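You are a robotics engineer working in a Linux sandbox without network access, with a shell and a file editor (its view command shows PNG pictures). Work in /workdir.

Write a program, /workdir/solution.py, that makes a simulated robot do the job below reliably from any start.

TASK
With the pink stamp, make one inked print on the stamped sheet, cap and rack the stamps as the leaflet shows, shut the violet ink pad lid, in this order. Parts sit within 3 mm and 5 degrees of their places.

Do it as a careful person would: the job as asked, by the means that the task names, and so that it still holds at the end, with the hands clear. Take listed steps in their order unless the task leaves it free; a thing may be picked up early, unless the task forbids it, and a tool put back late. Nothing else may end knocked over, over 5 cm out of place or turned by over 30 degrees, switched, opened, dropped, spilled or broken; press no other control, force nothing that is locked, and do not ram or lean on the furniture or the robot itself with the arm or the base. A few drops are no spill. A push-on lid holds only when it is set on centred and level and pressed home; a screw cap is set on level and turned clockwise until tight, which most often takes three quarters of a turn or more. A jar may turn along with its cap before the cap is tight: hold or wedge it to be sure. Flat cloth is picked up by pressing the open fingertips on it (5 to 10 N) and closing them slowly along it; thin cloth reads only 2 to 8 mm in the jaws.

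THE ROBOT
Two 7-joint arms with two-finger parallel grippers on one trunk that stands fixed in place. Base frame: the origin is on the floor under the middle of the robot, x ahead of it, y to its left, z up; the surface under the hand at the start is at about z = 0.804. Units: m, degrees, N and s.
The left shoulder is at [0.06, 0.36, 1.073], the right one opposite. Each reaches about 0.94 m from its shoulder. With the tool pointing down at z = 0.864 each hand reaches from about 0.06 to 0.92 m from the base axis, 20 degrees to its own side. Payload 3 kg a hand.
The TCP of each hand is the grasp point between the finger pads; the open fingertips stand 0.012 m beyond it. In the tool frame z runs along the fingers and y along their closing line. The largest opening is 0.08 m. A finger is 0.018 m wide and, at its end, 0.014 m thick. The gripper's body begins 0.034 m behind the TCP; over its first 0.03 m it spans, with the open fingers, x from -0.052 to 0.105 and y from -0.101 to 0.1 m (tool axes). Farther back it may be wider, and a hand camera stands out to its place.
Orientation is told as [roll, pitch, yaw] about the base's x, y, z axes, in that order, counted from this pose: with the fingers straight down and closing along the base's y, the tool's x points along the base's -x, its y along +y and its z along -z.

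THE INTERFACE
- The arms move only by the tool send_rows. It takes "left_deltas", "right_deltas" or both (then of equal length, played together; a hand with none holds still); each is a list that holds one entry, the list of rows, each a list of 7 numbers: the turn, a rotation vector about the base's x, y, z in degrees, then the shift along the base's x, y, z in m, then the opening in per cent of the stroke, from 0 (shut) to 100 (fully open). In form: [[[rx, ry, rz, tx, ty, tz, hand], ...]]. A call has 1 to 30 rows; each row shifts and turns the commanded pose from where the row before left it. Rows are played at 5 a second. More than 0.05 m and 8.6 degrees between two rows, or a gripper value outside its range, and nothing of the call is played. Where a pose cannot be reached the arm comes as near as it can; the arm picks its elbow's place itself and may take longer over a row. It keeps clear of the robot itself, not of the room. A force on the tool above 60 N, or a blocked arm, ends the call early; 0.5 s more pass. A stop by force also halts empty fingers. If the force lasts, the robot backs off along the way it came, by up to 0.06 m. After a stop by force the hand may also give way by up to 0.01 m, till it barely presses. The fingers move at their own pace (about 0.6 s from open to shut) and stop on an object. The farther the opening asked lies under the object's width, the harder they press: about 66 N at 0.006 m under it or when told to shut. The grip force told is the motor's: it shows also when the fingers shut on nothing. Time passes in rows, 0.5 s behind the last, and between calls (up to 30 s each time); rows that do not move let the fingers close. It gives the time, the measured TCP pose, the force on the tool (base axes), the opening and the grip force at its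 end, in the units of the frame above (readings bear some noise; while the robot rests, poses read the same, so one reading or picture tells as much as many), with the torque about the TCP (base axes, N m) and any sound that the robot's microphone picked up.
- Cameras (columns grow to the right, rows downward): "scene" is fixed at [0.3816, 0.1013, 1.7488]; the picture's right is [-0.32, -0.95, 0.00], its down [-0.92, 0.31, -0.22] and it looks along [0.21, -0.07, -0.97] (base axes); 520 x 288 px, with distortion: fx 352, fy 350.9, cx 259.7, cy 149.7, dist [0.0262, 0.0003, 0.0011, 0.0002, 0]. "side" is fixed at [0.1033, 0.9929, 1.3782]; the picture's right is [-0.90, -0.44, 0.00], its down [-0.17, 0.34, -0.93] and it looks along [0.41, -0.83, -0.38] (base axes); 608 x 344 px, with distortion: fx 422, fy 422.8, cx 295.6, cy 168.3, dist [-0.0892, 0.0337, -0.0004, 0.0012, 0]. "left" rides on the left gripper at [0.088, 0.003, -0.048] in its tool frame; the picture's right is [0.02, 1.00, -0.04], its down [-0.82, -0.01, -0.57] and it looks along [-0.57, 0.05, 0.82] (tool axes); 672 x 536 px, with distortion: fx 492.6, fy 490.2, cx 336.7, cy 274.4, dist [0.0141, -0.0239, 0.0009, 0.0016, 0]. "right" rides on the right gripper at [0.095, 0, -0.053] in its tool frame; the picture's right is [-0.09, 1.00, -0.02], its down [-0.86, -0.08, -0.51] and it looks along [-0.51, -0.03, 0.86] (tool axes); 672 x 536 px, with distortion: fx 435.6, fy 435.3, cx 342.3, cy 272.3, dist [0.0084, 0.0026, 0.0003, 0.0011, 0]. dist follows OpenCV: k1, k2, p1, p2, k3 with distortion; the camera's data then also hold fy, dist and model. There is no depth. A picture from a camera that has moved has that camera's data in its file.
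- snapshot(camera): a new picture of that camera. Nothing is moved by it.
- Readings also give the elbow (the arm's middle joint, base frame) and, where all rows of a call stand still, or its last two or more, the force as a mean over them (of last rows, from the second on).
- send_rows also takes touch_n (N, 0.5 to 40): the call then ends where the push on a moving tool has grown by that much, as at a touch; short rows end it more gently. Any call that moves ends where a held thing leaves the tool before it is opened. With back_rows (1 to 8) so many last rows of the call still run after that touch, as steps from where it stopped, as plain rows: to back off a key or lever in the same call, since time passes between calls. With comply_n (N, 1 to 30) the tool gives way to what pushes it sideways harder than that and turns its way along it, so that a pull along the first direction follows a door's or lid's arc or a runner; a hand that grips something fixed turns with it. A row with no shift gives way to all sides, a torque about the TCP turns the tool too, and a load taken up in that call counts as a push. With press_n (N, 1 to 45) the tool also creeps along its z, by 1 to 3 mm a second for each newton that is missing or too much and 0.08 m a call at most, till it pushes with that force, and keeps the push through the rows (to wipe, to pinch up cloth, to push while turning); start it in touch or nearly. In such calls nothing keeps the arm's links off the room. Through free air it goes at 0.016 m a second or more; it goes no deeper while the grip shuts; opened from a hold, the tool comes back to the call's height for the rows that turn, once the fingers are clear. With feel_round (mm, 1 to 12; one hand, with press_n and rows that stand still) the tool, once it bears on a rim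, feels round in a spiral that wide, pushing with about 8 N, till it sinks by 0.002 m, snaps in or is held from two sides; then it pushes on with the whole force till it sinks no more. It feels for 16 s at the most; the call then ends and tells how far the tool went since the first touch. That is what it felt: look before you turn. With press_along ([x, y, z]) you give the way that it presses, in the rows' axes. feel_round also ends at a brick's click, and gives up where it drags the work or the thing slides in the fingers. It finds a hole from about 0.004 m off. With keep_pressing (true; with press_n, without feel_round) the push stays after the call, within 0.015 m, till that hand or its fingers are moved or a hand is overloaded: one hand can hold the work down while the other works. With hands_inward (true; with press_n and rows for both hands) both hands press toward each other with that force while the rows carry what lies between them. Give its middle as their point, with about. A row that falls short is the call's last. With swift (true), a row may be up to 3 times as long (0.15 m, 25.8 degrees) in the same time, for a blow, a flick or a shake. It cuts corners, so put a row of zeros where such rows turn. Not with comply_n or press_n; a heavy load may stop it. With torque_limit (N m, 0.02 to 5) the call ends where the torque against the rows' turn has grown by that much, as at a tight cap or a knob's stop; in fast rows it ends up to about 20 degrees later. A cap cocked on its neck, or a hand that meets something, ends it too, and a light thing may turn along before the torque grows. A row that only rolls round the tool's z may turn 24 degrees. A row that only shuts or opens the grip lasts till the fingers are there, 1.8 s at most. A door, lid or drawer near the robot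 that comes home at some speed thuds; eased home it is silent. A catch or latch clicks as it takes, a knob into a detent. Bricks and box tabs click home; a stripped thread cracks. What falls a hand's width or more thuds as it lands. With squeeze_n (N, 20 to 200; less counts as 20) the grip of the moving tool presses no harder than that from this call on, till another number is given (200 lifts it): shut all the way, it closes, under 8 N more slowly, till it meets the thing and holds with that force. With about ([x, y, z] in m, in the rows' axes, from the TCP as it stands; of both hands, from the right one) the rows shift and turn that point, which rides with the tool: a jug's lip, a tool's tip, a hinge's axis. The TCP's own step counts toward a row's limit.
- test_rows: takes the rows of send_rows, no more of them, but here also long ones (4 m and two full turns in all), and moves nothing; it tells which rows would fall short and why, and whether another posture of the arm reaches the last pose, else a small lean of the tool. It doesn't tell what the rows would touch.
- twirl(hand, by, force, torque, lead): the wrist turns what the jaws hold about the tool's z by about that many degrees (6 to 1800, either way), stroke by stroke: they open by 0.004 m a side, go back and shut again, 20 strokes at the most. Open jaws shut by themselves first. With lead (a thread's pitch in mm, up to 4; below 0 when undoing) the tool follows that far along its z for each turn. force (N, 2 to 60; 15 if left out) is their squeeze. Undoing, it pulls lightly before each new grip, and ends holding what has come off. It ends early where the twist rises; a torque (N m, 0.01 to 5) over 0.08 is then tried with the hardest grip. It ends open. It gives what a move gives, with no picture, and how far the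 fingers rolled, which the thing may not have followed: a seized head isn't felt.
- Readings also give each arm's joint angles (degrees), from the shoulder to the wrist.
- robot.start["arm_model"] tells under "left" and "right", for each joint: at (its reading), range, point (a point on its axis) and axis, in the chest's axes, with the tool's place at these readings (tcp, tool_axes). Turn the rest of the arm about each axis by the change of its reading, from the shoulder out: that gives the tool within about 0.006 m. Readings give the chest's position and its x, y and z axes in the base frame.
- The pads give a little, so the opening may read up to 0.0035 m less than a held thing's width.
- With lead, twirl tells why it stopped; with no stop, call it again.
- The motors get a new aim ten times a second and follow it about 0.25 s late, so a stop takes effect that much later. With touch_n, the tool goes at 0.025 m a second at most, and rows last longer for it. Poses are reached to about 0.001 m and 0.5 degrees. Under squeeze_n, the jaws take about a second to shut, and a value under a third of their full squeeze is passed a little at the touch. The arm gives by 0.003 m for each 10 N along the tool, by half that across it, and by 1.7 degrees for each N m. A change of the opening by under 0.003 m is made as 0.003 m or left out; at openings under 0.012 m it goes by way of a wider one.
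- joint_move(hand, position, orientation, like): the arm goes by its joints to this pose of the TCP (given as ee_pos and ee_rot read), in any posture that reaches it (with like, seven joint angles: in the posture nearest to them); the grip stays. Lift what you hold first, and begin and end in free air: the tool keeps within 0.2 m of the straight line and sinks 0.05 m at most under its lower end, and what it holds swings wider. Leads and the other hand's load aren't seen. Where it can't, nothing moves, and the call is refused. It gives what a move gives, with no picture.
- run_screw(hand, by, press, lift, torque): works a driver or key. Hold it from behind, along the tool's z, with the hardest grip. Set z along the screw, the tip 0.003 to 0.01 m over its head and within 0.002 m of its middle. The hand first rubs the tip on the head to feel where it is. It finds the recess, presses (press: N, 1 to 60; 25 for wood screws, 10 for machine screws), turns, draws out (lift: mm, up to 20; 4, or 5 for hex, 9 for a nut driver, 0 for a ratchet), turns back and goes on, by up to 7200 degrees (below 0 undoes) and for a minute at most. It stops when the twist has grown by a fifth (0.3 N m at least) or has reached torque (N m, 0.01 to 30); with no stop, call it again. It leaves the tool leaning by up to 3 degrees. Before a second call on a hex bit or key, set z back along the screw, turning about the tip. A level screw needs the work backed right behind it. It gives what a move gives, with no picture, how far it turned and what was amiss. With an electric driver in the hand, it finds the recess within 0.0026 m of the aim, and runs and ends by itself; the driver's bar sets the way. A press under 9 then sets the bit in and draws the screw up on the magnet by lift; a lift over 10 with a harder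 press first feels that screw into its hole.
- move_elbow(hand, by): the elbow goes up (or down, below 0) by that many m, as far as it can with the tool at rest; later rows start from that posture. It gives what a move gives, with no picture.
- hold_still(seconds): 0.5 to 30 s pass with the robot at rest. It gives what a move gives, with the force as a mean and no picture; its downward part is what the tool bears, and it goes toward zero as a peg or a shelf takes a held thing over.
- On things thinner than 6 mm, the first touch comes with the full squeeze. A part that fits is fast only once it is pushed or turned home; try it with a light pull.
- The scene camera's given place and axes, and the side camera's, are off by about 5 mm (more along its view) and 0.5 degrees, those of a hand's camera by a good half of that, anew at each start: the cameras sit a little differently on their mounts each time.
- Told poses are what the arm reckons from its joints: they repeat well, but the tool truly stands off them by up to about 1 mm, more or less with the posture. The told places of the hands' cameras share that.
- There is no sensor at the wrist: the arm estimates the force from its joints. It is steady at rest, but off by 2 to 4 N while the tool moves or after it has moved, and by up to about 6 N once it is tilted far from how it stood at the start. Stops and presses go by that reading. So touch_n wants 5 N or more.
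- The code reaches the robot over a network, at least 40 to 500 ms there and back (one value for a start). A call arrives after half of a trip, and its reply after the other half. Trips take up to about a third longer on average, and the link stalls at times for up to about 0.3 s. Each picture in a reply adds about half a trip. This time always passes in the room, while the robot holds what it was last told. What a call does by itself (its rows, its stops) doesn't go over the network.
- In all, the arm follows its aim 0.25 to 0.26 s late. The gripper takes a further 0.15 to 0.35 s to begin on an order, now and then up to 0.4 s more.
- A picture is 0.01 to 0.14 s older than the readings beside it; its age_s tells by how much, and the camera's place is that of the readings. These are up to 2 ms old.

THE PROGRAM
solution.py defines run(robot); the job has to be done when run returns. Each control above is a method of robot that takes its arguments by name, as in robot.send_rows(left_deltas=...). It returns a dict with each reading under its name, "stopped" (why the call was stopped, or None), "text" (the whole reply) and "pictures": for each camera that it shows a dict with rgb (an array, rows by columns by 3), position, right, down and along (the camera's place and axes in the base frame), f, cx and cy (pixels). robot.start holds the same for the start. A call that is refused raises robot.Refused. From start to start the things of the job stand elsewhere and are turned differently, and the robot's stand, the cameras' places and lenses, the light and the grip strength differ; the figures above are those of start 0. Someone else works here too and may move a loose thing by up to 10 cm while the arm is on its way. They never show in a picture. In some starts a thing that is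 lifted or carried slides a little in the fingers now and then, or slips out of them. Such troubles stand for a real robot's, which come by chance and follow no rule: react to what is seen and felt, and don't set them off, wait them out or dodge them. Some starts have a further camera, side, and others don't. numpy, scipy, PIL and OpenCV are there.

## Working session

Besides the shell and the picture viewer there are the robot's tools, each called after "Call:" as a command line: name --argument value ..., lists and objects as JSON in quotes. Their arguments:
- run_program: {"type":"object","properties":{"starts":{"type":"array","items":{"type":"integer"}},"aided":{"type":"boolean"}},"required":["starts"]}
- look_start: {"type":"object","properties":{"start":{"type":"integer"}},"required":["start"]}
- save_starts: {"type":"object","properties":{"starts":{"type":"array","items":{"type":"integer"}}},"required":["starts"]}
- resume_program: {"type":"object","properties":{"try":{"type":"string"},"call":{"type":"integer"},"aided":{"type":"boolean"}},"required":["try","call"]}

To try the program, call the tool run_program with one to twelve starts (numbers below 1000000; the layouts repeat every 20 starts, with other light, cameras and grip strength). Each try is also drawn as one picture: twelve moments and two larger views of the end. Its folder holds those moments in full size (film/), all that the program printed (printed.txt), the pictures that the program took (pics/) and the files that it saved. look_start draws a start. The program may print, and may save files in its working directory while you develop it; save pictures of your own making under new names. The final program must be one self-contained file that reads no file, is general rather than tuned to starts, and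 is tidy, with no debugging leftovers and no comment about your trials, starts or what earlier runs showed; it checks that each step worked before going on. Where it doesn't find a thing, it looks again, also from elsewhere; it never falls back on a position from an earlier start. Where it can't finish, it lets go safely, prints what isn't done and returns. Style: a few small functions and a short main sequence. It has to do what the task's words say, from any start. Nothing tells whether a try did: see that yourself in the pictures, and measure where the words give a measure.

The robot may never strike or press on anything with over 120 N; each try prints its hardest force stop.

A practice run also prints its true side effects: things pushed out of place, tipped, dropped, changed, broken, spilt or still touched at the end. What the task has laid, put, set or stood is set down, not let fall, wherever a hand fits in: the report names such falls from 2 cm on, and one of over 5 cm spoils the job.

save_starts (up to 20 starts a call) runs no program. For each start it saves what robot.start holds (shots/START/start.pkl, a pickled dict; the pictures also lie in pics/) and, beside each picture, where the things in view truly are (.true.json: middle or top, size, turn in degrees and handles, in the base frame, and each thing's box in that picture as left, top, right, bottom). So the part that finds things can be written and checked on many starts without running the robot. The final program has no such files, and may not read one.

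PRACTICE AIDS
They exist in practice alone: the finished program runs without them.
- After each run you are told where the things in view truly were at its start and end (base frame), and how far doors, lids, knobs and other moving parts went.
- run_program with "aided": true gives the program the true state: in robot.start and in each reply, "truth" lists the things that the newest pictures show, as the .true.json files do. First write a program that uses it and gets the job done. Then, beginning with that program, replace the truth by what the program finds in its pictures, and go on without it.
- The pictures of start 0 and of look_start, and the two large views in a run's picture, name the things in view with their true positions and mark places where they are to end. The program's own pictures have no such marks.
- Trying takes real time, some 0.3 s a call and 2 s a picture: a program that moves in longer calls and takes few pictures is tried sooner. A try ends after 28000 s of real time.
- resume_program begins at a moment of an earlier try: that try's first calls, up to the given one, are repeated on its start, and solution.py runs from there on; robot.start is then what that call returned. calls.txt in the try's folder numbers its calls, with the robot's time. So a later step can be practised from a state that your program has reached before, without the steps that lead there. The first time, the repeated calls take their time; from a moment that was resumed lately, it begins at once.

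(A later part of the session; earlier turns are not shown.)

Call:
run_program --starts '[229,230,231,232,233,234,235,236,237,238]'

```text
start 229: the program ran to its end; ended at 798 s after 357 calls; force stops 0; side effects: none; picture: runs/044_start229/film.png
truly, at the start (base frame, m): pink stamp middle [0.644, -0.058, 0.816], turned -80.0 degrees; stamped sheet middle [0.616, -0.345, 0.801], its own corners [[0.541, -0.222, 0.803], [0.495, -0.43, 0.8], [0.695, -0.472, 0.804], [0.737, -0.261, 0.8]], 100% lying open; wooden stamp stand middle [0.742, -0.047, 0.812], turned -107.0 degrees; teal stamp middle [0.698, 0.07, 0.816], turned 66.0 degrees; cream stamp middle [0.688, 0.019, 0.816], turned 91.0 degrees; pink stamp cap middle [0.614, 0.055, 0.805], turned -100.0 degrees; teal stamp cap middle [0.6, -0.014, 0.805], turned -104.0 degrees; cream stamp cap middle [0.634, 0.128, 0.805], turned -94.0 degrees; violet ink pad lid middle [0.65, -0.175, 0.813], turned to 165.9 degrees (shut 0.0, open 178.0); blank white sheet middle [0.717, 0.321, 0.801], its own corners [[0.657, 0.434, 0.803], [0.631, 0.226, 0.804], [0.777, 0.207, 0.8], [0.803, 0.416, 0.8]], 100% lying open; red ink pad lid middle [0.855, 0.307, 0.812], turned to -0.0 degrees (shut 0.0, open 178.0); red ink pad middle [0.854, 0.306, 0.805], turned -137.0 degrees; violet ink pad middle [0.593, -0.157, 0.805], turned -109.0 degrees; sponge middle [0.972, 0.239, 0.817]; stamp stand leaflet middle [0.888, -0.125, 0.924], turned -100.0 degrees
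truly, at the end (base frame, m): pink stamp middle [0.769, -0.005, 0.834], turned -90.0 degrees; stamped sheet middle [0.616, -0.345, 0.801], its own corners [[0.541, -0.222, 0.803], [0.495, -0.43, 0.8], [0.695, -0.472, 0.804], [0.737, -0.261, 0.8]], 100% lying open; wooden stamp stand middle [0.742, -0.047, 0.812], turned -108.0 degrees; teal stamp middle [0.754, -0.051, 0.834], turned 90.0 degrees; cream stamp middle [0.739, -0.096, 0.834], turned 116.0 degrees; pink stamp cap middle [0.769, -0.005, 0.82], turned -7.0 degrees; teal stamp cap middle [0.754, -0.051, 0.82], turned 7.0 degrees; cream stamp cap middle [0.739, -0.096, 0.82], turned 2.0 degrees; violet ink pad lid middle [0.599, -0.158, 0.812], turned to -0.0 degrees (shut 0.0, open 178.0); blank white sheet middle [0.717, 0.321, 0.801], its own corners [[0.657, 0.434, 0.803], [0.631, 0.226, 0.804], [0.777, 0.207, 0.8], [0.803, 0.416, 0.8]], 100% lying open; violet ink pad middle [0.599, -0.159, 0.805], turned -108.0 degrees; yellow slip middle [0.733, 0.551, 0.801], its own corners [[0.7, 0.636, 0.803], [0.664, 0.492, 0.8], [0.765, 0.467, 0.804], [0.801, 0.61, 0.8]], 100% lying open; red ink pad lid middle [0.855, 0.307, 0.812], turned to -0.0 degrees (shut 0.0, open 178.0); red ink pad middle [0.854, 0.306, 0.805], turned -137.0 degrees; sponge middle [0.972, 0.239, 0.817]; desk lamp middle [0.948, 0.533, 1.028], turned -100.0 degrees
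truly, parts that move: violet ink pad lid turns from 0 (shut) to 178 (open) degrees: 165.9 at the start, -0 to 171.5 on the way, -0 at the end; red ink pad lid turns from 0 (shut) to 178 (open) degrees: -0 at the start, -0 to -0 on the way, -0 at the end

start 230: the program ran to its end; ended at 802 s after 451 calls; force stops 0; side effects: none; picture: runs/044_start230/film.png
truly, at the start (base frame, m): pink stamp middle [0.683, -0.079, 0.813], turned -55.0 degrees; stamped sheet middle [0.778, -0.352, 0.797], its own corners [[0.658, -0.273, 0.799], [0.704, -0.48, 0.797], [0.903, -0.433, 0.8], [0.852, -0.225, 0.797]], 100% lying open; wooden stamp stand middle [0.783, -0.032, 0.809], turned -67.0 degrees; teal stamp middle [0.655, 0.052, 0.813], turned 94.0 degrees; cream stamp middle [0.693, 0.01, 0.813], turned 108.0 degrees; pink stamp cap middle [0.607, 0.009, 0.802], turned -75.0 degrees; teal stamp cap middle [0.607, -0.067, 0.802], turned -76.0 degrees; cream stamp cap middle [0.611, 0.099, 0.802], turned -77.0 degrees; violet ink pad lid middle [0.791, -0.193, 0.812], turned to 161.2 degrees (shut 0.0, open 178.0); blank white sheet middle [0.589, 0.294, 0.797], its own corners [[0.486, 0.371, 0.8], [0.551, 0.172, 0.801], [0.691, 0.217, 0.797], [0.627, 0.417, 0.797]], 100% lying open; violet ink pad middle [0.732, -0.192, 0.802], turned -91.0 degrees; red ink pad lid middle [0.724, 0.343, 0.809], turned to -0.0 degrees (shut 0.0, open 178.0); red ink pad middle [0.725, 0.343, 0.802], turned -21.0 degrees
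truly, at the end (base frame, m): pink stamp middle [0.775, 0.017, 0.831], turned -61.0 degrees; stamped sheet middle [0.778, -0.352, 0.797], its own corners [[0.658, -0.273, 0.799], [0.704, -0.48, 0.797], [0.903, -0.433, 0.8], [0.852, -0.225, 0.797]], 100% lying open; wooden stamp stand middle [0.783, -0.032, 0.809], turned -67.0 degrees; teal stamp middle [0.793, -0.028, 0.831], turned 77.0 degrees; cream stamp middle [0.813, -0.072, 0.831], turned 106.0 degrees; pink stamp cap middle [0.775, 0.017, 0.817], turned -17.0 degrees; teal stamp cap middle [0.793, -0.028, 0.817], turned -20.0 degrees; cream stamp cap middle [0.813, -0.072, 0.817], turned -15.0 degrees; violet ink pad lid middle [0.732, -0.192, 0.809], turned to -0.0 degrees (shut 0.0, open 178.0); blank white sheet middle [0.589, 0.294, 0.797], its own corners [[0.486, 0.371, 0.8], [0.551, 0.172, 0.801], [0.691, 0.217, 0.797], [0.627, 0.417, 0.797]], 100% lying open; yellow slip middle [0.506, 0.51, 0.797], its own corners [[0.44, 0.573, 0.8], [0.468, 0.427, 0.797], [0.571, 0.447, 0.8], [0.543, 0.593, 0.797]], 100% lying open; violet ink pad middle [0.732, -0.193, 0.802], turned -91.0 degrees; red ink pad lid middle [0.724, 0.343, 0.809], turned to -0.0 degrees (shut 0.0, open 178.0); red ink pad middle [0.725, 0.343, 0.802], turned -21.0 degrees; desk lamp middle [0.709, 0.584, 1.025], turned -75.0 degrees; sponge middle [0.89, 0.375, 0.813]
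truly, parts that move: violet ink pad lid turns from 0 (shut) to 178 (open) degrees: 161.2 at the start, -0 to 167.4 on the way, -0 at the end; red ink pad lid turns from 0 (shut) to 178 (open) degrees: -0 at the start, -0 to -0 on the way, -0 at the end; desk lamp switch slides from 0 (shut) to 2 (open) mm: -0 at the start, -0 to -0 on the way, -0 at the end
cap_stamp: cannot make out what the right hand holds
cap_stamp: the cream stamp is no longer under the hand

start 231: the program ran to its end; ended at 856 s after 498 calls; force stops 0; side effects: none; picture: runs/044_start231/film.png
truly, at the start (base frame, m): pink stamp middle [0.642, -0.035, 0.824], turned -63.0 degrees; stamped sheet middle [0.616, -0.339, 0.808], its own corners [[0.537, -0.218, 0.81], [0.497, -0.427, 0.808], [0.699, -0.463, 0.811], [0.734, -0.25, 0.808]], 100% lying open; wooden stamp stand middle [0.736, -0.037, 0.82], turned -103.0 degrees; teal stamp middle [0.676, 0.066, 0.824], turned 67.0 degrees; cream stamp middle [0.67, 0.014, 0.824], turned 81.0 degrees; pink stamp cap middle [0.58, 0.063, 0.813], turned -83.0 degrees; teal stamp cap middle [0.579, -0.019, 0.813], turned -103.0 degrees; cream stamp cap middle [0.638, 0.131, 0.813], turned -104.0 degrees; violet ink pad lid middle [0.654, -0.176, 0.814], turned to 178.0 degrees (shut 0.0, open 178.0); blank white sheet middle [0.696, 0.33, 0.808], its own corners [[0.632, 0.441, 0.811], [0.612, 0.232, 0.811], [0.76, 0.218, 0.808], [0.779, 0.428, 0.808]], 100% lying open; violet ink pad middle [0.601, -0.148, 0.813], turned -119.0 degrees; red ink pad lid middle [0.848, 0.313, 0.82], turned to -0.0 degrees (shut 0.0, open 178.0); red ink pad middle [0.848, 0.312, 0.813], turned -113.0 degrees; yellow slip middle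 [0.704, 0.561, 0.808], its own corners [[0.669, 0.644, 0.811], [0.637, 0.5, 0.808], [0.74, 0.478, 0.811], [0.771, 0.622, 0.808]], 100% lying open
truly, at the end (base frame, m): pink stamp middle [0.759, 0.007, 0.842], turned -65.0 degrees; stamped sheet middle [0.616, -0.339, 0.808], its own corners [[0.537, -0.218, 0.81], [0.497, -0.427, 0.808], [0.699, -0.463, 0.811], [0.734, -0.25, 0.808]], 100% lying open; wooden stamp stand middle [0.736, -0.037, 0.82], turned -103.0 degrees; teal stamp middle [0.748, -0.04, 0.842], turned 79.0 degrees; cream stamp middle [0.737, -0.086, 0.842], turned 107.0 degrees; pink stamp cap middle [0.759, 0.007, 0.828], turned -7.0 degrees; teal stamp cap middle [0.748, -0.04, 0.828], turned 8.0 degrees; cream stamp cap middle [0.737, -0.086, 0.828], turned 15.0 degrees; violet ink pad lid middle [0.609, -0.157, 0.82], turned to -0.0 degrees (shut 0.0, open 178.0); blank white sheet middle [0.696, 0.33, 0.808], its own corners [[0.632, 0.441, 0.811], [0.612, 0.232, 0.811], [0.76, 0.218, 0.808], [0.779, 0.428, 0.808]], 100% lying open; violet ink pad middle [0.609, -0.158, 0.813], turned -119.0 degrees; yellow slip middle [0.704, 0.561, 0.808], its own corners [[0.669, 0.644, 0.811], [0.637, 0.5, 0.808], [0.74, 0.478, 0.811], [0.771, 0.622, 0.808]], 100% lying open; red ink pad lid middle [0.848, 0.313, 0.82], turned to -0.0 degrees (shut 0.0, open 178.0); red ink pad middle [0.848, 0.312, 0.813], turned -113.0 degrees; desk lamp middle [0.92, 0.55, 1.036], turned -98.0 degrees; desk lamp switch middle [0.985, 0.493, 0.83], slid to -0.0 (shut 0.0, open 0.002)
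truly, parts that move: violet ink pad lid turns from 0 (shut) to 178 (open) degrees: 178 at the start, -0 to 178 on the way, -0 at the end; red ink pad lid turns from 0 (shut) to 178 (open) degrees: -0 at the start, -0 to -0 on the way, -0 at the end; desk lamp switch slides from 0 (shut) to 2 (open) mm: -0 at the start, -0 to -0 on the way, -0 at the end
make_print: the pink stamp lies differently now

start 232: the program ran to its end; ended at 824 s after 405 calls; force stops 0; side effects: none; picture: runs/044_start232/film.png
truly, at the start (base frame, m): pink stamp middle [0.637, -0.038, 0.816], turned -60.0 degrees; stamped sheet middle [0.647, -0.33, 0.8], its own corners [[0.554, -0.22, 0.802], [0.539, -0.432, 0.8], [0.743, -0.444, 0.803], [0.753, -0.229, 0.8]], 100% lying open; wooden stamp stand middle [0.724, 0.007, 0.812], turned -100.0 degrees; teal stamp middle [0.647, 0.074, 0.816], turned 79.0 degrees; cream stamp middle [0.658, 0.017, 0.816], turned 90.0 degrees; pink stamp cap middle [0.569, 0.056, 0.805], turned -80.0 degrees; teal stamp cap middle [0.57, -0.029, 0.805], turned -91.0 degrees; cream stamp cap middle [0.608, 0.128, 0.805], turned -95.0 degrees; violet ink pad lid middle [0.704, -0.209, 0.816], turned to 159.7 degrees (shut 0.0, open 178.0); violet ink pad middle [0.679, -0.155, 0.805], turned -156.0 degrees; blank white sheet middle [0.649, 0.343, 0.8], its own corners [[0.572, 0.446, 0.803], [0.577, 0.237, 0.803], [0.725, 0.24, 0.8], [0.72, 0.45, 0.8]], 100% lying open; red ink pad lid middle [0.788, 0.344, 0.812], turned to -0.0 degrees (shut 0.0, open 178.0); red ink pad middle [0.788, 0.342, 0.805], turned -115.0 degrees
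truly, at the end (base frame, m): pink stamp middle [0.745, 0.052, 0.834], turned -59.0 degrees; stamped sheet middle [0.647, -0.33, 0.8], its own corners [[0.554, -0.22, 0.802], [0.539, -0.432, 0.8], [0.743, -0.444, 0.803], [0.753, -0.229, 0.8]], 100% lying open; wooden stamp stand middle [0.724, 0.007, 0.812], turned -100.0 degrees; teal stamp middle [0.736, 0.004, 0.834], turned 90.0 degrees; cream stamp middle [0.727, -0.043, 0.834], turned 117.0 degrees; pink stamp cap middle [0.745, 0.052, 0.82], turned -10.0 degrees; teal stamp cap middle [0.736, 0.004, 0.82], turned -179.0 degrees; cream stamp cap middle [0.727, -0.043, 0.82], turned 6.0 degrees; violet ink pad lid middle [0.681, -0.158, 0.812], turned to -0.0 degrees (shut 0.0, open 178.0); blank white sheet middle [0.649, 0.343, 0.8], its own corners [[0.572, 0.446, 0.803], [0.577, 0.237, 0.803], [0.725, 0.24, 0.8], [0.72, 0.45, 0.8]], 100% lying open; yellow slip middle [0.63, 0.574, 0.8], its own corners [[0.585, 0.652, 0.803], [0.571, 0.505, 0.8], [0.675, 0.495, 0.803], [0.69, 0.642, 0.8]], 100% lying open; red ink pad lid middle [0.788, 0.344, 0.812], turned to -0.0 degrees (shut 0.0, open 178.0); red ink pad middle [0.788, 0.342, 0.805], turned -115.0 degrees; violet ink pad middle [0.681, -0.159, 0.805], turned -157.0 degrees; desk lamp middle [0.846, 0.587, 1.028], turned -92.0 degrees; desk lamp switch middle [0.917, 0.539, 0.822], slid to -0.0 (shut 0.0, open 0.002)
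truly, parts that move: violet ink pad lid turns from 0 (shut) to 178 (open) degrees: 159.7 at the start, -0 to 170 on the way, -0 at the end; red ink pad lid turns from 0 (shut) to 178 (open) degrees: -0 at the start, -0 to -0 on the way, -0 at the end; desk lamp switch slides from 0 (shut) to 2 (open) mm: -0 at the start, -0 to -0 on the way, -0 at the end

start 233: the program did not end by itself; ended at 61 s after 35 calls; force stops 0; side effects: none; picture: runs/044_start233/film.png
truly, at the start (base frame, m): pink stamp middle [0.624, -0.156, 0.824], turned -77.0 degrees; stamped sheet middle [0.579, -0.451, 0.809], its own corners [[0.506, -0.326, 0.811], [0.455, -0.532, 0.809], [0.654, -0.579, 0.812], [0.701, -0.369, 0.809]], 100% lying open; wooden stamp stand middle [0.722, -0.142, 0.82], turned -106.0 degrees; teal stamp middle [0.644, -0.042, 0.824], turned 75.0 degrees; cream stamp middle [0.652, -0.108, 0.824], turned 90.0 degrees; pink stamp cap middle [0.587, -0.046, 0.814], turned -97.0 degrees; teal stamp cap middle [0.561, -0.141, 0.814], turned -95.0 degrees; cream stamp cap middle [0.601, 0.001, 0.814], turned -95.0 degrees; violet ink pad lid middle [0.608, -0.274, 0.82], turned to 169.6 degrees (shut 0.0, open 178.0); blank white sheet middle [0.696, 0.212, 0.809], its own corners [[0.639, 0.327, 0.811], [0.608, 0.12, 0.812], [0.754, 0.098, 0.809], [0.785, 0.305, 0.809]], 100% lying open; red ink pad lid middle [0.833, 0.189, 0.82], turned to -0.0 degrees (shut 0.0, open 178.0); red ink pad middle [0.832, 0.189, 0.814], turned -152.0 degrees; violet ink pad middle [0.559, -0.239, 0.814], turned -126.0 degrees; stamp stand leaflet middle [0.871, -0.283, 0.939], turned -107.0 degrees; yellow slip middle [0.718, 0.443, 0.809],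 its own corners [[0.687, 0.528, 0.811], [0.648, 0.385, 0.809], [0.749, 0.358, 0.812], [0.789, 0.5, 0.809]], 100% lying open; sponge middle [0.979, 0.193, 0.825]
truly, at the end (base frame, m): pink stamp middle [0.624, -0.156, 0.824], turned -77.0 degrees; stamped sheet middle [0.579, -0.451, 0.809], its own corners [[0.506, -0.326, 0.811], [0.455, -0.532, 0.809], [0.654, -0.579, 0.812], [0.701, -0.369, 0.809]], 100% lying open; wooden stamp stand middle [0.722, -0.142, 0.82], turned -106.0 degrees; teal stamp middle [0.644, -0.042, 0.824], turned 75.0 degrees; cream stamp middle [0.652, -0.108, 0.824], turned 90.0 degrees; pink stamp cap middle [0.587, -0.046, 0.814], turned -97.0 degrees; teal stamp cap middle [0.561, -0.141, 0.814], turned -95.0 degrees; cream stamp cap middle [0.601, 0.001, 0.814], turned -95.0 degrees; violet ink pad lid middle [0.608, -0.274, 0.82], turned to 169.6 degrees (shut 0.0, open 178.0); violet ink pad middle [0.559, -0.239, 0.814], turned -126.0 degrees; blank white sheet middle [0.696, 0.212, 0.809], its own corners [[0.639, 0.327, 0.811], [0.608, 0.12, 0.812], [0.754, 0.098, 0.809], [0.785, 0.305, 0.809]], 100% lying open; red ink pad lid middle [0.833, 0.189, 0.82], turned to -0.0 degrees (shut 0.0, open 178.0); red ink pad middle [0.832, 0.189, 0.814], turned -152.0 degrees; stamp stand leaflet middle [0.871, -0.283, 0.939], turned -107.0 degrees
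truly, parts that move: violet ink pad lid turns from 0 (shut) to 178 (open) degrees: 169.6 at the start, 169.6 to 169.6 on the way, 169.6 at the end; red ink pad lid turns from 0 (shut) to 178 (open) degrees: -0 at the start, -0 to -0 on the way, -0 at the end

start 234: the program ran to its end; ended at 807 s after 374 calls; force stops 0; side effects: none; picture: runs/044_start234/film.png
truly, at the start (base frame, m): pink stamp middle [0.574, -0.033, 0.821], turned -64.0 degrees; stamped sheet middle [0.615, -0.32, 0.805], its own corners [[0.512, -0.22, 0.807], [0.518, -0.432, 0.805], [0.723, -0.423, 0.809], [0.711, -0.209, 0.805]], 100% lying open; wooden stamp stand middle [0.659, 0.01, 0.817], turned -78.0 degrees; teal stamp middle [0.582, 0.107, 0.821], turned 84.0 degrees; cream stamp middle [0.582, 0.015, 0.821], turned 97.0 degrees; pink stamp cap middle [0.514, 0.066, 0.81], turned -84.0 degrees; teal stamp cap middle [0.515, -0.003, 0.81], turned -86.0 degrees; cream stamp cap middle [0.518, 0.117, 0.81], turned -88.0 degrees; violet ink pad lid middle [0.634, -0.137, 0.816], turned to 169.6 degrees (shut 0.0, open 178.0); blank white sheet middle [0.55, 0.35, 0.805], its own corners [[0.464, 0.445, 0.808], [0.489, 0.237, 0.809], [0.636, 0.255, 0.805], [0.61, 0.463, 0.805]], 100% lying open; red ink pad lid middle [0.68, 0.357, 0.817], turned to -0.0 degrees (shut 0.0, open 178.0); red ink pad middle [0.68, 0.356, 0.81], turned -89.0 degrees; violet ink pad middle [0.575, -0.148, 0.81], turned -80.0 degrees; stamp stand leaflet middle [0.839, -0.077, 0.931], turned -82.0 degrees; sponge middle [0.849, 0.311, 0.821]; yellow slip middle [0.509, 0.578, 0.805], its own corners [[0.456, 0.651, 0.808], [0.456, 0.503, 0.805], [0.561, 0.504, 0.809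], [0.561, 0.652, 0.805]], 100% lying open
truly, at the end (base frame, m): pink stamp middle [0.661, 0.06, 0.839], turned -88.0 degrees; stamped sheet middle [0.615, -0.32, 0.805], its own corners [[0.512, -0.22, 0.808], [0.518, -0.432, 0.805], [0.723, -0.423, 0.809], [0.711, -0.209, 0.805]], 100% lying open; wooden stamp stand middle [0.659, 0.01, 0.817], turned -78.0 degrees; teal stamp middle [0.671, 0.012, 0.839], turned 90.0 degrees; cream stamp middle [0.68, -0.034, 0.839], turned 119.0 degrees; pink stamp cap middle [0.661, 0.06, 0.825], turned -4.0 degrees; teal stamp cap middle [0.671, 0.012, 0.825], turned -178.0 degrees; cream stamp cap middle [0.68, -0.034, 0.825], turned -2.0 degrees; violet ink pad lid middle [0.581, -0.15, 0.817], turned to -0.0 degrees (shut 0.0, open 178.0); blank white sheet middle [0.55, 0.35, 0.805], its own corners [[0.464, 0.445, 0.808], [0.489, 0.237, 0.809], [0.636, 0.255, 0.805], [0.61, 0.463, 0.805]], 100% lying open; violet ink pad middle [0.581, -0.151, 0.81], turned -80.0 degrees; yellow slip middle [0.509, 0.578, 0.805], its own corners [[0.456, 0.651, 0.808], [0.456, 0.503, 0.805], [0.561, 0.504, 0.809], [0.561, 0.652, 0.805]], 100% lying open; red ink pad lid middle [0.68, 0.357, 0.817], turned to -0.0 degrees (shut 0.0, open 178.0); red ink pad middle [0.68, 0.356, 0.81], turned -89.0 degrees; stamp stand leaflet middle [0.839, -0.077, 0.931], turned -82.0 degrees
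truly, parts that move: violet ink pad lid turns from 0 (shut) to 178 (open) degrees: 169.6 at the start, -0 to 174.4 on the way, -0 at the end; red ink pad lid turns from 0 (shut) to 178 (open) degrees: -0 at the start, -0 to -0 on the way, -0 at the end

start 235: the program ran to its end; ended at 712 s after 410 calls; force stops 0; side effects: none; picture: runs/044_start235/film.png
truly, at the start (base frame, m): pink stamp middle [0.599, -0.138, 0.824], turned -69.0 degrees; stamped sheet middle [0.558, -0.434, 0.808], its own corners [[0.482, -0.311, 0.811], [0.437, -0.519, 0.808], [0.638, -0.56, 0.812], [0.678, -0.349, 0.808]], 100% lying open; wooden stamp stand middle [0.702, -0.101, 0.82], turned -102.0 degrees; teal stamp middle [0.63, -0.024, 0.824], turned 64.0 degrees; cream stamp middle [0.628, -0.068, 0.824], turned 85.0 degrees; pink stamp cap middle [0.548, -0.034, 0.813], turned -89.0 degrees; teal stamp cap middle [0.53, -0.105, 0.813], turned -106.0 degrees; cream stamp cap middle [0.587, 0.046, 0.813], turned -100.0 degrees; violet ink pad lid middle [0.655, -0.24, 0.815], turned to 178.0 degrees (shut 0.0, open 178.0); blank white sheet middle [0.655, 0.232, 0.808], its own corners [[0.594, 0.345, 0.811], [0.569, 0.137, 0.812], [0.716, 0.119, 0.808], [0.741, 0.328, 0.808]], 100% lying open; red ink pad lid middle [0.803, 0.219, 0.82], turned to -0.0 degrees (shut 0.0, open 178.0); red ink pad middle [0.803, 0.218, 0.813], turned -116.0 degrees; violet ink pad middle [0.602, -0.268, 0.813], turned -63.0 degrees; sponge middle [0.91, 0.155, 0.824]; yellow slip middle [0.67, 0.463, 0.808], its own corners [[0.636, 0.548, 0.811], [0.601, 0.404, 0.808], [0.703, 0.379, 0.812], [0.738, 0.523, 0.808]], 100% lying open; desk lamp middle [0.886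, 0.446, 1.036], turned -100.0 degrees
truly, at the end (base frame, m): pink stamp middle [0.725, -0.057, 0.842], turned -62.0 degrees; stamped sheet middle [0.558, -0.434, 0.808], its own corners [[0.482, -0.311, 0.811], [0.437, -0.519, 0.808], [0.638, -0.56, 0.812], [0.678, -0.349, 0.808]], 100% lying open; wooden stamp stand middle [0.702, -0.101, 0.82], turned -102.0 degrees; teal stamp middle [0.715, -0.104, 0.842], turned 50.0 degrees; cream stamp middle [0.703, -0.151, 0.842], turned 111.0 degrees; pink stamp cap middle [0.725, -0.057, 0.828], turned -7.0 degrees; teal stamp cap middle [0.715, -0.104, 0.828], turned 4.0 degrees; cream stamp cap middle [0.703, -0.151, 0.828], turned 4.0 degrees; violet ink pad lid middle [0.604, -0.267, 0.82], turned to -0.0 degrees (shut 0.0, open 178.0); blank white sheet middle [0.655, 0.232, 0.808], its own corners [[0.594, 0.345, 0.811], [0.569, 0.137, 0.812], [0.716, 0.119, 0.808], [0.741, 0.328, 0.808]], 100% lying open; yellow slip middle [0.67, 0.463, 0.808], its own corners [[0.636, 0.548, 0.811], [0.601, 0.404, 0.808], [0.703, 0.379, 0.812], [0.738, 0.523, 0.808]], 100% lying open; violet ink pad middle [0.605, -0.268, 0.813], turned -64.0 degrees; red ink pad lid middle [0.803, 0.219, 0.82], turned to -0.0 degrees (shut 0.0, open 178.0); red ink pad middle [0.803, 0.218, 0.813], turned -116.0 degrees; desk lamp middle [0.886, 0.446, 1.036], turned -100.0 degrees; desk lamp switch middle [0.949, 0.388, 0.83], slid to -0.0 (shut 0.0, open 0.002)
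truly, parts that move: violet ink pad lid turns from 0 (shut) to 178 (open) degrees: 178 at the start, -0 to 178 on the way, -0 at the end; red ink pad lid turns from 0 (shut) to 178 (open) degrees: -0 at the start, -0 to -0 on the way, -0 at the end; desk lamp switch slides from 0 (shut) to 2 (open) mm: -0 at the start, -0 to -0 on the way, -0 at the end
make_print: the pink stamp lies differently now

start 236: the program ran to its end; ended at 668 s after 384 calls; force stops 0; side effects: none; picture: runs/044_start236/film.png
truly, at the start (base frame, m): pink stamp middle [0.598, -0.029, 0.807], turned -61.0 degrees; stamped sheet middle [0.591, -0.322, 0.791], its own corners [[0.504, -0.207, 0.794], [0.478, -0.418, 0.791], [0.681, -0.441, 0.795], [0.703, -0.227, 0.791]], 100% lying open; wooden stamp stand middle [0.7, -0.016, 0.803], turned -93.0 degrees; teal stamp middle [0.624, 0.08, 0.807], turned 67.0 degrees; cream stamp middle [0.623, 0.036, 0.807], turned 88.0 degrees; pink stamp cap middle [0.532, 0.067, 0.796], turned -81.0 degrees; teal stamp cap middle [0.527, -0.005, 0.796], turned -103.0 degrees; cream stamp cap middle [0.576, 0.148, 0.796], turned -97.0 degrees; violet ink pad lid middle [0.629, -0.11, 0.799], turned to 175.1 degrees (shut 0.0, open 178.0); blank white sheet middle [0.63, 0.35, 0.791], its own corners [[0.56, 0.457, 0.794], [0.553, 0.248, 0.795], [0.701, 0.243, 0.791], [0.708, 0.452, 0.791]], 100% lying open; violet ink pad middle [0.586, -0.151, 0.796], turned -48.0 degrees; red ink pad lid middle [0.779, 0.336, 0.803], turned to -0.0 degrees (shut 0.0, open 178.0); red ink pad middle [0.779, 0.335, 0.796], turned -117.0 degrees; yellow slip middle [0.625, 0.581, 0.791], its own corners [[0.584, 0.662, 0.794],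 [0.562, 0.516, 0.791], [0.665, 0.5, 0.795], [0.688, 0.646, 0.791]], 100% lying open; stamp stand leaflet middle [0.878, 0.044, 0.916], turned -97.0 degrees
truly, at the end (base frame, m): pink stamp middle [0.715, 0.031, 0.825], turned -46.0 degrees; stamped sheet middle [0.591, -0.322, 0.791], its own corners [[0.504, -0.207, 0.794], [0.478, -0.418, 0.791], [0.681, -0.441, 0.795], [0.703, -0.227, 0.791]], 100% lying open; wooden stamp stand middle [0.7, -0.016, 0.803], turned -93.0 degrees; teal stamp middle [0.712, -0.017, 0.825], turned 62.0 degrees; cream stamp middle [0.709, -0.065, 0.825], turned 97.0 degrees; pink stamp cap middle [0.715, 0.031, 0.811], turned -9.0 degrees; teal stamp cap middle [0.712, -0.017, 0.811], turned 8.0 degrees; cream stamp cap middle [0.709, -0.065, 0.811], turned 7.0 degrees; violet ink pad lid middle [0.588, -0.147, 0.803], turned to -0.0 degrees (shut 0.0, open 178.0); blank white sheet middle [0.63, 0.35, 0.791], its own corners [[0.56, 0.457, 0.794], [0.553, 0.248, 0.795], [0.701, 0.243, 0.791], [0.708, 0.452, 0.791]], 100% lying open; red ink pad lid middle [0.779, 0.336, 0.803], turned to -0.0 degrees (shut 0.0, open 178.0); red ink pad middle [0.779, 0.335, 0.796], turned -117.0 degrees; violet ink pad middle [0.589, -0.147, 0.796], turned -48.0 degrees; yellow slip middle [0.625, 0.581, 0.791], its own corners [[0.584, 0.662, 0.794], [0.562, 0.516, 0.791], [0.665, 0.5, 0.795], [0.688, 0.646, 0.791]], 100% lying open; desk lamp middle [0.842, 0.583, 1.019], turned -95.0 degrees; desk lamp switch middle [0.909, 0.53, 0.813], slid to -0.0 (shut 0.0, open 0.002)
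truly, parts that move: violet ink pad lid turns from 0 (shut) to 178 (open) degrees: 175.1 at the start, -0 to 178 on the way, -0 at the end; red ink pad lid turns from 0 (shut) to 178 (open) degrees: -0 at the start, -0 to -0 on the way, -0 at the end; desk lamp switch slides from 0 (shut) to 2 (open) mm: -0 at the start, -0 to -0 on the way, -0 at the end

start 237: the program ran to its end; ended at 695 s after 392 calls; force stops 0; side effects: none; picture: runs/044_start237/film.png
truly, at the start (base frame, m): pink stamp middle [0.625, -0.049, 0.824], turned -80.0 degrees; stamped sheet middle [0.597, -0.336, 0.808], its own corners [[0.521, -0.214, 0.81], [0.476, -0.421, 0.808], [0.676, -0.462, 0.811], [0.717, -0.251, 0.808]], 100% lying open; wooden stamp stand middle [0.732, 0.002, 0.82], turned -103.0 degrees; teal stamp middle [0.647, 0.091, 0.824], turned 74.0 degrees; cream stamp middle [0.665, 0.03, 0.824], turned 88.0 degrees; pink stamp cap middle [0.594, 0.064, 0.813], turned -100.0 degrees; teal stamp cap middle [0.561, -0.005, 0.813], turned -96.0 degrees; cream stamp cap middle [0.618, 0.141, 0.813], turned -97.0 degrees; violet ink pad lid middle [0.627, -0.172, 0.82], turned to 167.9 degrees (shut 0.0, open 178.0); violet ink pad middle [0.569, -0.16, 0.813], turned -102.0 degrees; blank white sheet middle [0.696, 0.33, 0.808], its own corners [[0.636, 0.443, 0.811], [0.61, 0.235, 0.811], [0.757, 0.217, 0.808], [0.783, 0.425, 0.808]], 100% lying open; stamp stand leaflet middle [0.89, -0.134, 0.939], turned -103.0 degrees; red ink pad lid middle [0.834, 0.32, 0.82], turned to -0.0 degrees (shut 0.0, open 178.0); red ink pad middle [0.835, 0.32, 0.813], turned -55.0 degrees
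truly, at the end (base frame, m): pink stamp middle [0.756, 0.046, 0.842], turned -80.0 degrees; stamped sheet middle [0.597, -0.336, 0.808], its own corners [[0.521, -0.214, 0.81], [0.476, -0.421, 0.808], [0.676, -0.462, 0.811], [0.717, -0.251, 0.808]], 100% lying open; wooden stamp stand middle [0.732, 0.002, 0.82], turned -104.0 degrees; teal stamp middle [0.744, -0.001, 0.842], turned 69.0 degrees; cream stamp middle [0.732, -0.048, 0.842], turned 115.0 degrees; pink stamp cap middle [0.756, 0.046, 0.828], turned 10.0 degrees; teal stamp cap middle [0.744, -0.001, 0.828], turned -171.0 degrees; cream stamp cap middle [0.732, -0.048, 0.828], turned -4.0 degrees; violet ink pad lid middle [0.572, -0.163, 0.82], turned to -0.0 degrees (shut 0.0, open 178.0); blank white sheet middle [0.696, 0.33, 0.808], its own corners [[0.636, 0.443, 0.811], [0.61, 0.235, 0.811], [0.757, 0.217, 0.808], [0.783, 0.425, 0.808]], 100% lying open; violet ink pad middle [0.572, -0.164, 0.813], turned -102.0 degrees; red ink pad lid middle [0.834, 0.32, 0.82], turned to -0.0 degrees (shut 0.0, open 178.0); red ink pad middle [0.835, 0.32, 0.813], turned -55.0 degrees; yellow slip middle [0.712, 0.561, 0.808], its own corners [[0.679, 0.645, 0.811], [0.643, 0.501, 0.808], [0.745, 0.476, 0.811], [0.78, 0.62, 0.808]], 100% lying open; sponge middle [0.98, 0.306, 0.824]; desk lamp middle [0.927, 0.543, 1.036], turned -100.0 degrees
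truly, parts that move: violet ink pad lid turns from 0 (shut) to 178 (open) degrees: 167.9 at the start, -0 to 172.2 on the way, -0 at the end; red ink pad lid turns from 0 (shut) to 178 (open) degrees: -0 at the start, -0 to -0 on the way, -0 at the end
cap_stamp: the teal stamp is no longer under the hand

start 238: the program ran to its end; ended at 752 s after 416 calls; force stops 0; side effects: none; picture: runs/044_start238/film.png
truly, at the start (base frame, m): pink stamp middle [0.654, -0.005, 0.809], turned -58.0 degrees; stamped sheet middle [0.738, -0.282, 0.794], its own corners [[0.621, -0.197, 0.796], [0.658, -0.406, 0.794], [0.86, -0.368, 0.797], [0.817, -0.157, 0.794]], 100% lying open; wooden stamp stand middle [0.719, 0.168, 0.805], turned 101.0 degrees; teal stamp middle [0.646, 0.119, 0.809], turned 96.0 degrees; cream stamp middle [0.663, 0.064, 0.809], turned 106.0 degrees; pink stamp cap middle [0.582, 0.087, 0.799], turned -78.0 degrees; teal stamp cap middle [0.602, -0.002, 0.799], turned -74.0 degrees; cream stamp cap middle [0.584, 0.156, 0.799], turned -79.0 degrees; violet ink pad lid middle [0.703, -0.148, 0.803], turned to 173.1 degrees (shut 0.0, open 178.0); blank white sheet middle [0.576, 0.372, 0.794], its own corners [[0.477, 0.454, 0.796], [0.533, 0.251, 0.797], [0.675, 0.291, 0.794], [0.619, 0.493, 0.794]], 100% lying open; violet ink pad middle [0.68, -0.093, 0.798], turned -158.0 degrees; red ink pad lid middle [0.707, 0.394, 0.805], turned to -0.0 degrees (shut 0.0, open 178.0); red ink pad middle [0.708, 0.394, 0.798], turned -62.0 degrees; stamp stand leaflet middle [0.885, 0.139, 0.919], turned -80.0 degrees
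truly, at the end (base frame, m): pink stamp middle [0.716, 0.118, 0.827], turned -56.0 degrees; stamped sheet middle [0.738, -0.282, 0.794], its own corners [[0.621, -0.197, 0.796], [0.658, -0.406, 0.794], [0.86, -0.368, 0.797], [0.817, -0.157, 0.794]], 100% lying open; wooden stamp stand middle [0.719, 0.168, 0.805], turned 101.0 degrees; teal stamp middle [0.707, 0.165, 0.827], turned 98.0 degrees; cream stamp middle [0.698, 0.213, 0.827], turned 98.0 degrees; pink stamp cap middle [0.716, 0.118, 0.814], turned -9.0 degrees; teal stamp cap middle [0.707, 0.165, 0.814], turned 173.0 degrees; cream stamp cap middle [0.698, 0.213, 0.814], turned -176.0 degrees; violet ink pad lid middle [0.682, -0.098, 0.805], turned to -0.0 degrees (shut 0.0, open 178.0); blank white sheet middle [0.576, 0.372, 0.794], its own corners [[0.477, 0.454, 0.796], [0.533, 0.251, 0.797], [0.675, 0.291, 0.794], [0.619, 0.493, 0.794]], 100% lying open; red ink pad lid middle [0.707, 0.394, 0.805], turned to -0.0 degrees (shut 0.0, open 178.0); red ink pad middle [0.708, 0.394, 0.798], turned -62.0 degrees; yellow slip middle [0.502, 0.591, 0.794], its own corners [[0.439, 0.657, 0.796], [0.461, 0.51, 0.794], [0.565, 0.526, 0.797], [0.543, 0.672, 0.794]], 100% lying open; violet ink pad middle [0.681, -0.099, 0.798], turned -158.0 degrees; desk lamp middle [0.708, 0.657, 1.021], turned -78.0 degrees; desk lamp switch middle [0.789, 0.627, 0.815], slid to -0.0 (shut 0.0, open 0.002)
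truly, parts that move: violet ink pad lid turns from 0 (shut) to 178 (open) degrees: 173.1 at the start, -0 to 178 on the way, -0 at the end; red ink pad lid turns from 0 (shut) to 178 (open) degrees: -0 at the start, -0 to -0 on the way, -0 at the end; desk lamp switch slides from 0 (shut) to 2 (open) mm: -0 at the start, -0 to -0 on the way, -0 at the end
```

```bash
cd /workdir && ls dev; cat dev/rr.py; cat src/z_debug.py; ls runs/044_start233/pics | head -20; cat runs/044_start233/pics/*right.json | head -c 900
```

```text
build.py
cal.pkl
cam.py
chaos.py
collect.py
ds.py
final.py
final_a.py
gain.py
holds.py
joints.py
lib0.py
lint.py
margins.py
mate.pkl
mont.py
prof.pkl
resume.py
rr.py
slides.py
sol.py
sol_old.py
src_v1
src_v2
src_v3
stats.py
sub.py
t1.py
t_blank.py
t_cal.py
t_cal2.py
t_col.py
t_edge.py
t_find.py
t_geo.py
t_geo2.py
t_leaf.py
t_lid.py
t_mate.py
t_part.py
t_prof.py
t_prof2.py
t_tum.py
t_tum2.py
t_x.py
x_probe.py
import sys,glob,time;sys.path[:0]=['/workdir/dev']
from ds import *
def RV(m,like=None):
    k=like or m;v=View(load(m['file']),k['mount'],k['palette']);r=m['read'];s=m['side']
    for side in (1,-1): v.hide(placed((np.array(r[s+'_ee_pos']),euler(*r[s+'_ee_rot'])),(FINGER+r[s+'_opening']/2/MM*Y)*[1,side,1]))
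    return v
def RD(m):
    k=D()
    for a in ('top','leaflet','stand','pad','labels'): setattr(k,a,m[a])
    return k
def crop(v,p,rad,size=380,gamma=.7,text=''):
    c=v.project(np.array(p,float));k=size/2/rad
    im=cv2.warpAffine(v.rgb[:,:,::-1].copy(),np.array([[-k,0,size/2+k*c[0]],[0,-k,size/2+k*c[1]]]),(size,size),flags=cv2.INTER_CUBIC)
    im=(255*(im/255.)**gamma).astype(np.uint8);cv2.putText(im,text,(3,13),0,.42,(0,255,255));return im
if __name__=='__main__':
    ims=[]
    for a in sys.argv[2:]:
        if not a.isdigit(): M=run_pics(glob.glob('/workdir/runs/'+a)[0]);continue
        im=cv2.imread(M[int(a)]['file'])[::-1,::-1];im=(255*(im/255.)**.7).astype(np.uint8)
        im=cv2.resize(im,None,fx=float(sys.argv[1]),fy=float(sys.argv[1]),interpolation=cv2.INTER_AREA);cv2.putText(im,a,(3,13),0,.5,(0,255,255));ims.append(im)
    h=max(i.shape[0] for i in ims);w=max(i.shape[1] for i in ims)
    sheet([np.pad(i,((0,h-i.shape[0]),(0,w-i.shape[1]),(0,0))) for i in ims],min(len(ims),max(1,1500//w)))


DEBUG = True
import builtins, pickle
LOG = []
SHOTS = []
META = []
def print(*a):
    t = " ".join(map(str, a))
    if __name__ == "sol": return builtins.print(t)
    open("log.txt", "a").write(t + "\n")
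    if ":" in t[:16] and not t.startswith(" ") or t.startswith("PRINT"): builtins.print(t[:110])
def note(hand, r):
    e = [l[:90] for l in r["text"].split("\n") if l and not l.startswith(("left", "right", "chest", "time_s", "stops so far"))]
    if e: print("      t", r["time_s"], hand.side, r[hand.side + "_ee_pos"], r[hand.side + "_opening"], r[hand.side + "_ft_force"], e)
def record(hand, view):
    d = hand.desk
    META.append(dict(side=hand.side, mount=hand.mount.copy(), palette=hand.palette, top=d.top, leaflet=d.leaflet, stand=d.stand, pad=d.pad, labels=d.labels,
                     read={k: v for k, v in d.reading.items() if k not in ("pictures", "text", "arm_model")}))
    pickle.dump(META, open("meta.pkl", "wb"))
    view.index = len(META) - 1
    print("      look", view.index, hand.side, "t", d.reading["time_s"])
    return view
def show(tag, v, w, p, support, hand=None):
    rel = ""
    if hand:
        q = hand.pose[1].inv()
        rel = "%s %s o%.1f" % ((q.apply(p[0] - hand.pose[0]) * 1e3).round(1), np.degrees(q.apply(p[1].apply(Z))[:2]).round(1), hand.opening * 1e3)
    print("     ", tag, v.index, p[0].round(4), "s %.2f" % support, rel)
    A = v.project(p[0] + p[1].apply(w(v, p)[0])); size = 160
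    c = (A.max(0) + A.min(0)) / 2; k = size / 1.4 / (A.max(0) - A.min(0)).max()
    im = cv2.warpAffine(v.rgb[:, :, ::-1].copy(), np.array([[-k, 0, size / 2 + k * c[0]], [0, -k, size / 2 + k * c[1]]]), (size, size))
    im = (255 * (im / 255.) ** .7).astype(np.uint8)
    for q in (c - A) * k + size / 2: cv2.circle(im, (int(q[0] + .5), int(q[1] + .5)), 0, (0, 0, 255), -1)
    cv2.putText(im, "%s %d %.2f" % (tag[:6], v.index, support), (2, 11), 0, .4, (0, 255, 255))
    SHOTS.append(im)
    ims = SHOTS + [im * 0] * (-len(SHOTS) % 12)
    cv2.imwrite("fits.jpg", np.vstack([np.hstack(ims[i:i + 12]) for i in range(0, len(ims), 12)]))
000_left.json
000_left.png
000_right.json
000_right.png
000_scene.json
000_scene.png
000_side.json
000_side.png
006_right.json
006_right.png
008_right.json
008_right.png
011_right.json
011_right.png
013_right.json
013_right.png
016_right.json
016_right.png
026_left.json
026_left.png
{"position": [0.4778, -0.3283, 1.1685], "right": [0.0078, 0.9997, 0.0235], "down": [0.8579, -0.0187, 0.5135], "along": [0.5138, 0.0161, -0.8577], "f": 496.5, "cx": 326.9, "cy": 262.2, "fy": 495.4, "dist": [0.0212, -0.0181, 0.0017, 0.0007, 0], "model": "radial", "age_s": 0.046}{"position": [0.4757, -0.237, 1.1769], "right": [0.0139, 0.9995, 0.0257], "down": [0.8973, -0.0238, 0.4408], "along": [0.4412, 0.0169, -0.8972], "f": 496.5, "cx": 326.9, "cy": 262.2, "fy": 495.4, "dist": [0.0212, -0.0181, 0.0017, 0.0007, 0], "model": "radial", "age_s": 0.032}{"position": [0.5417, 0.1117, 1.0741], "right": [0.8236, 0.5666, 0.025], "down": [0.4752, -0.7136, 0.5148], "along": [0.3094, -0.4122, -0.857], "f": 496.5, "cx": 326.9, "cy": 262.2, "fy": 495.4, "dist": [0.0212, -0.0181, 0.0017, 0.0007, 0], "model": "radial", "age_s": 0.048}{"position": [0.4627, -0.0421, 0.9843], "right": [-0.1782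, 0.9836, 0.025
```

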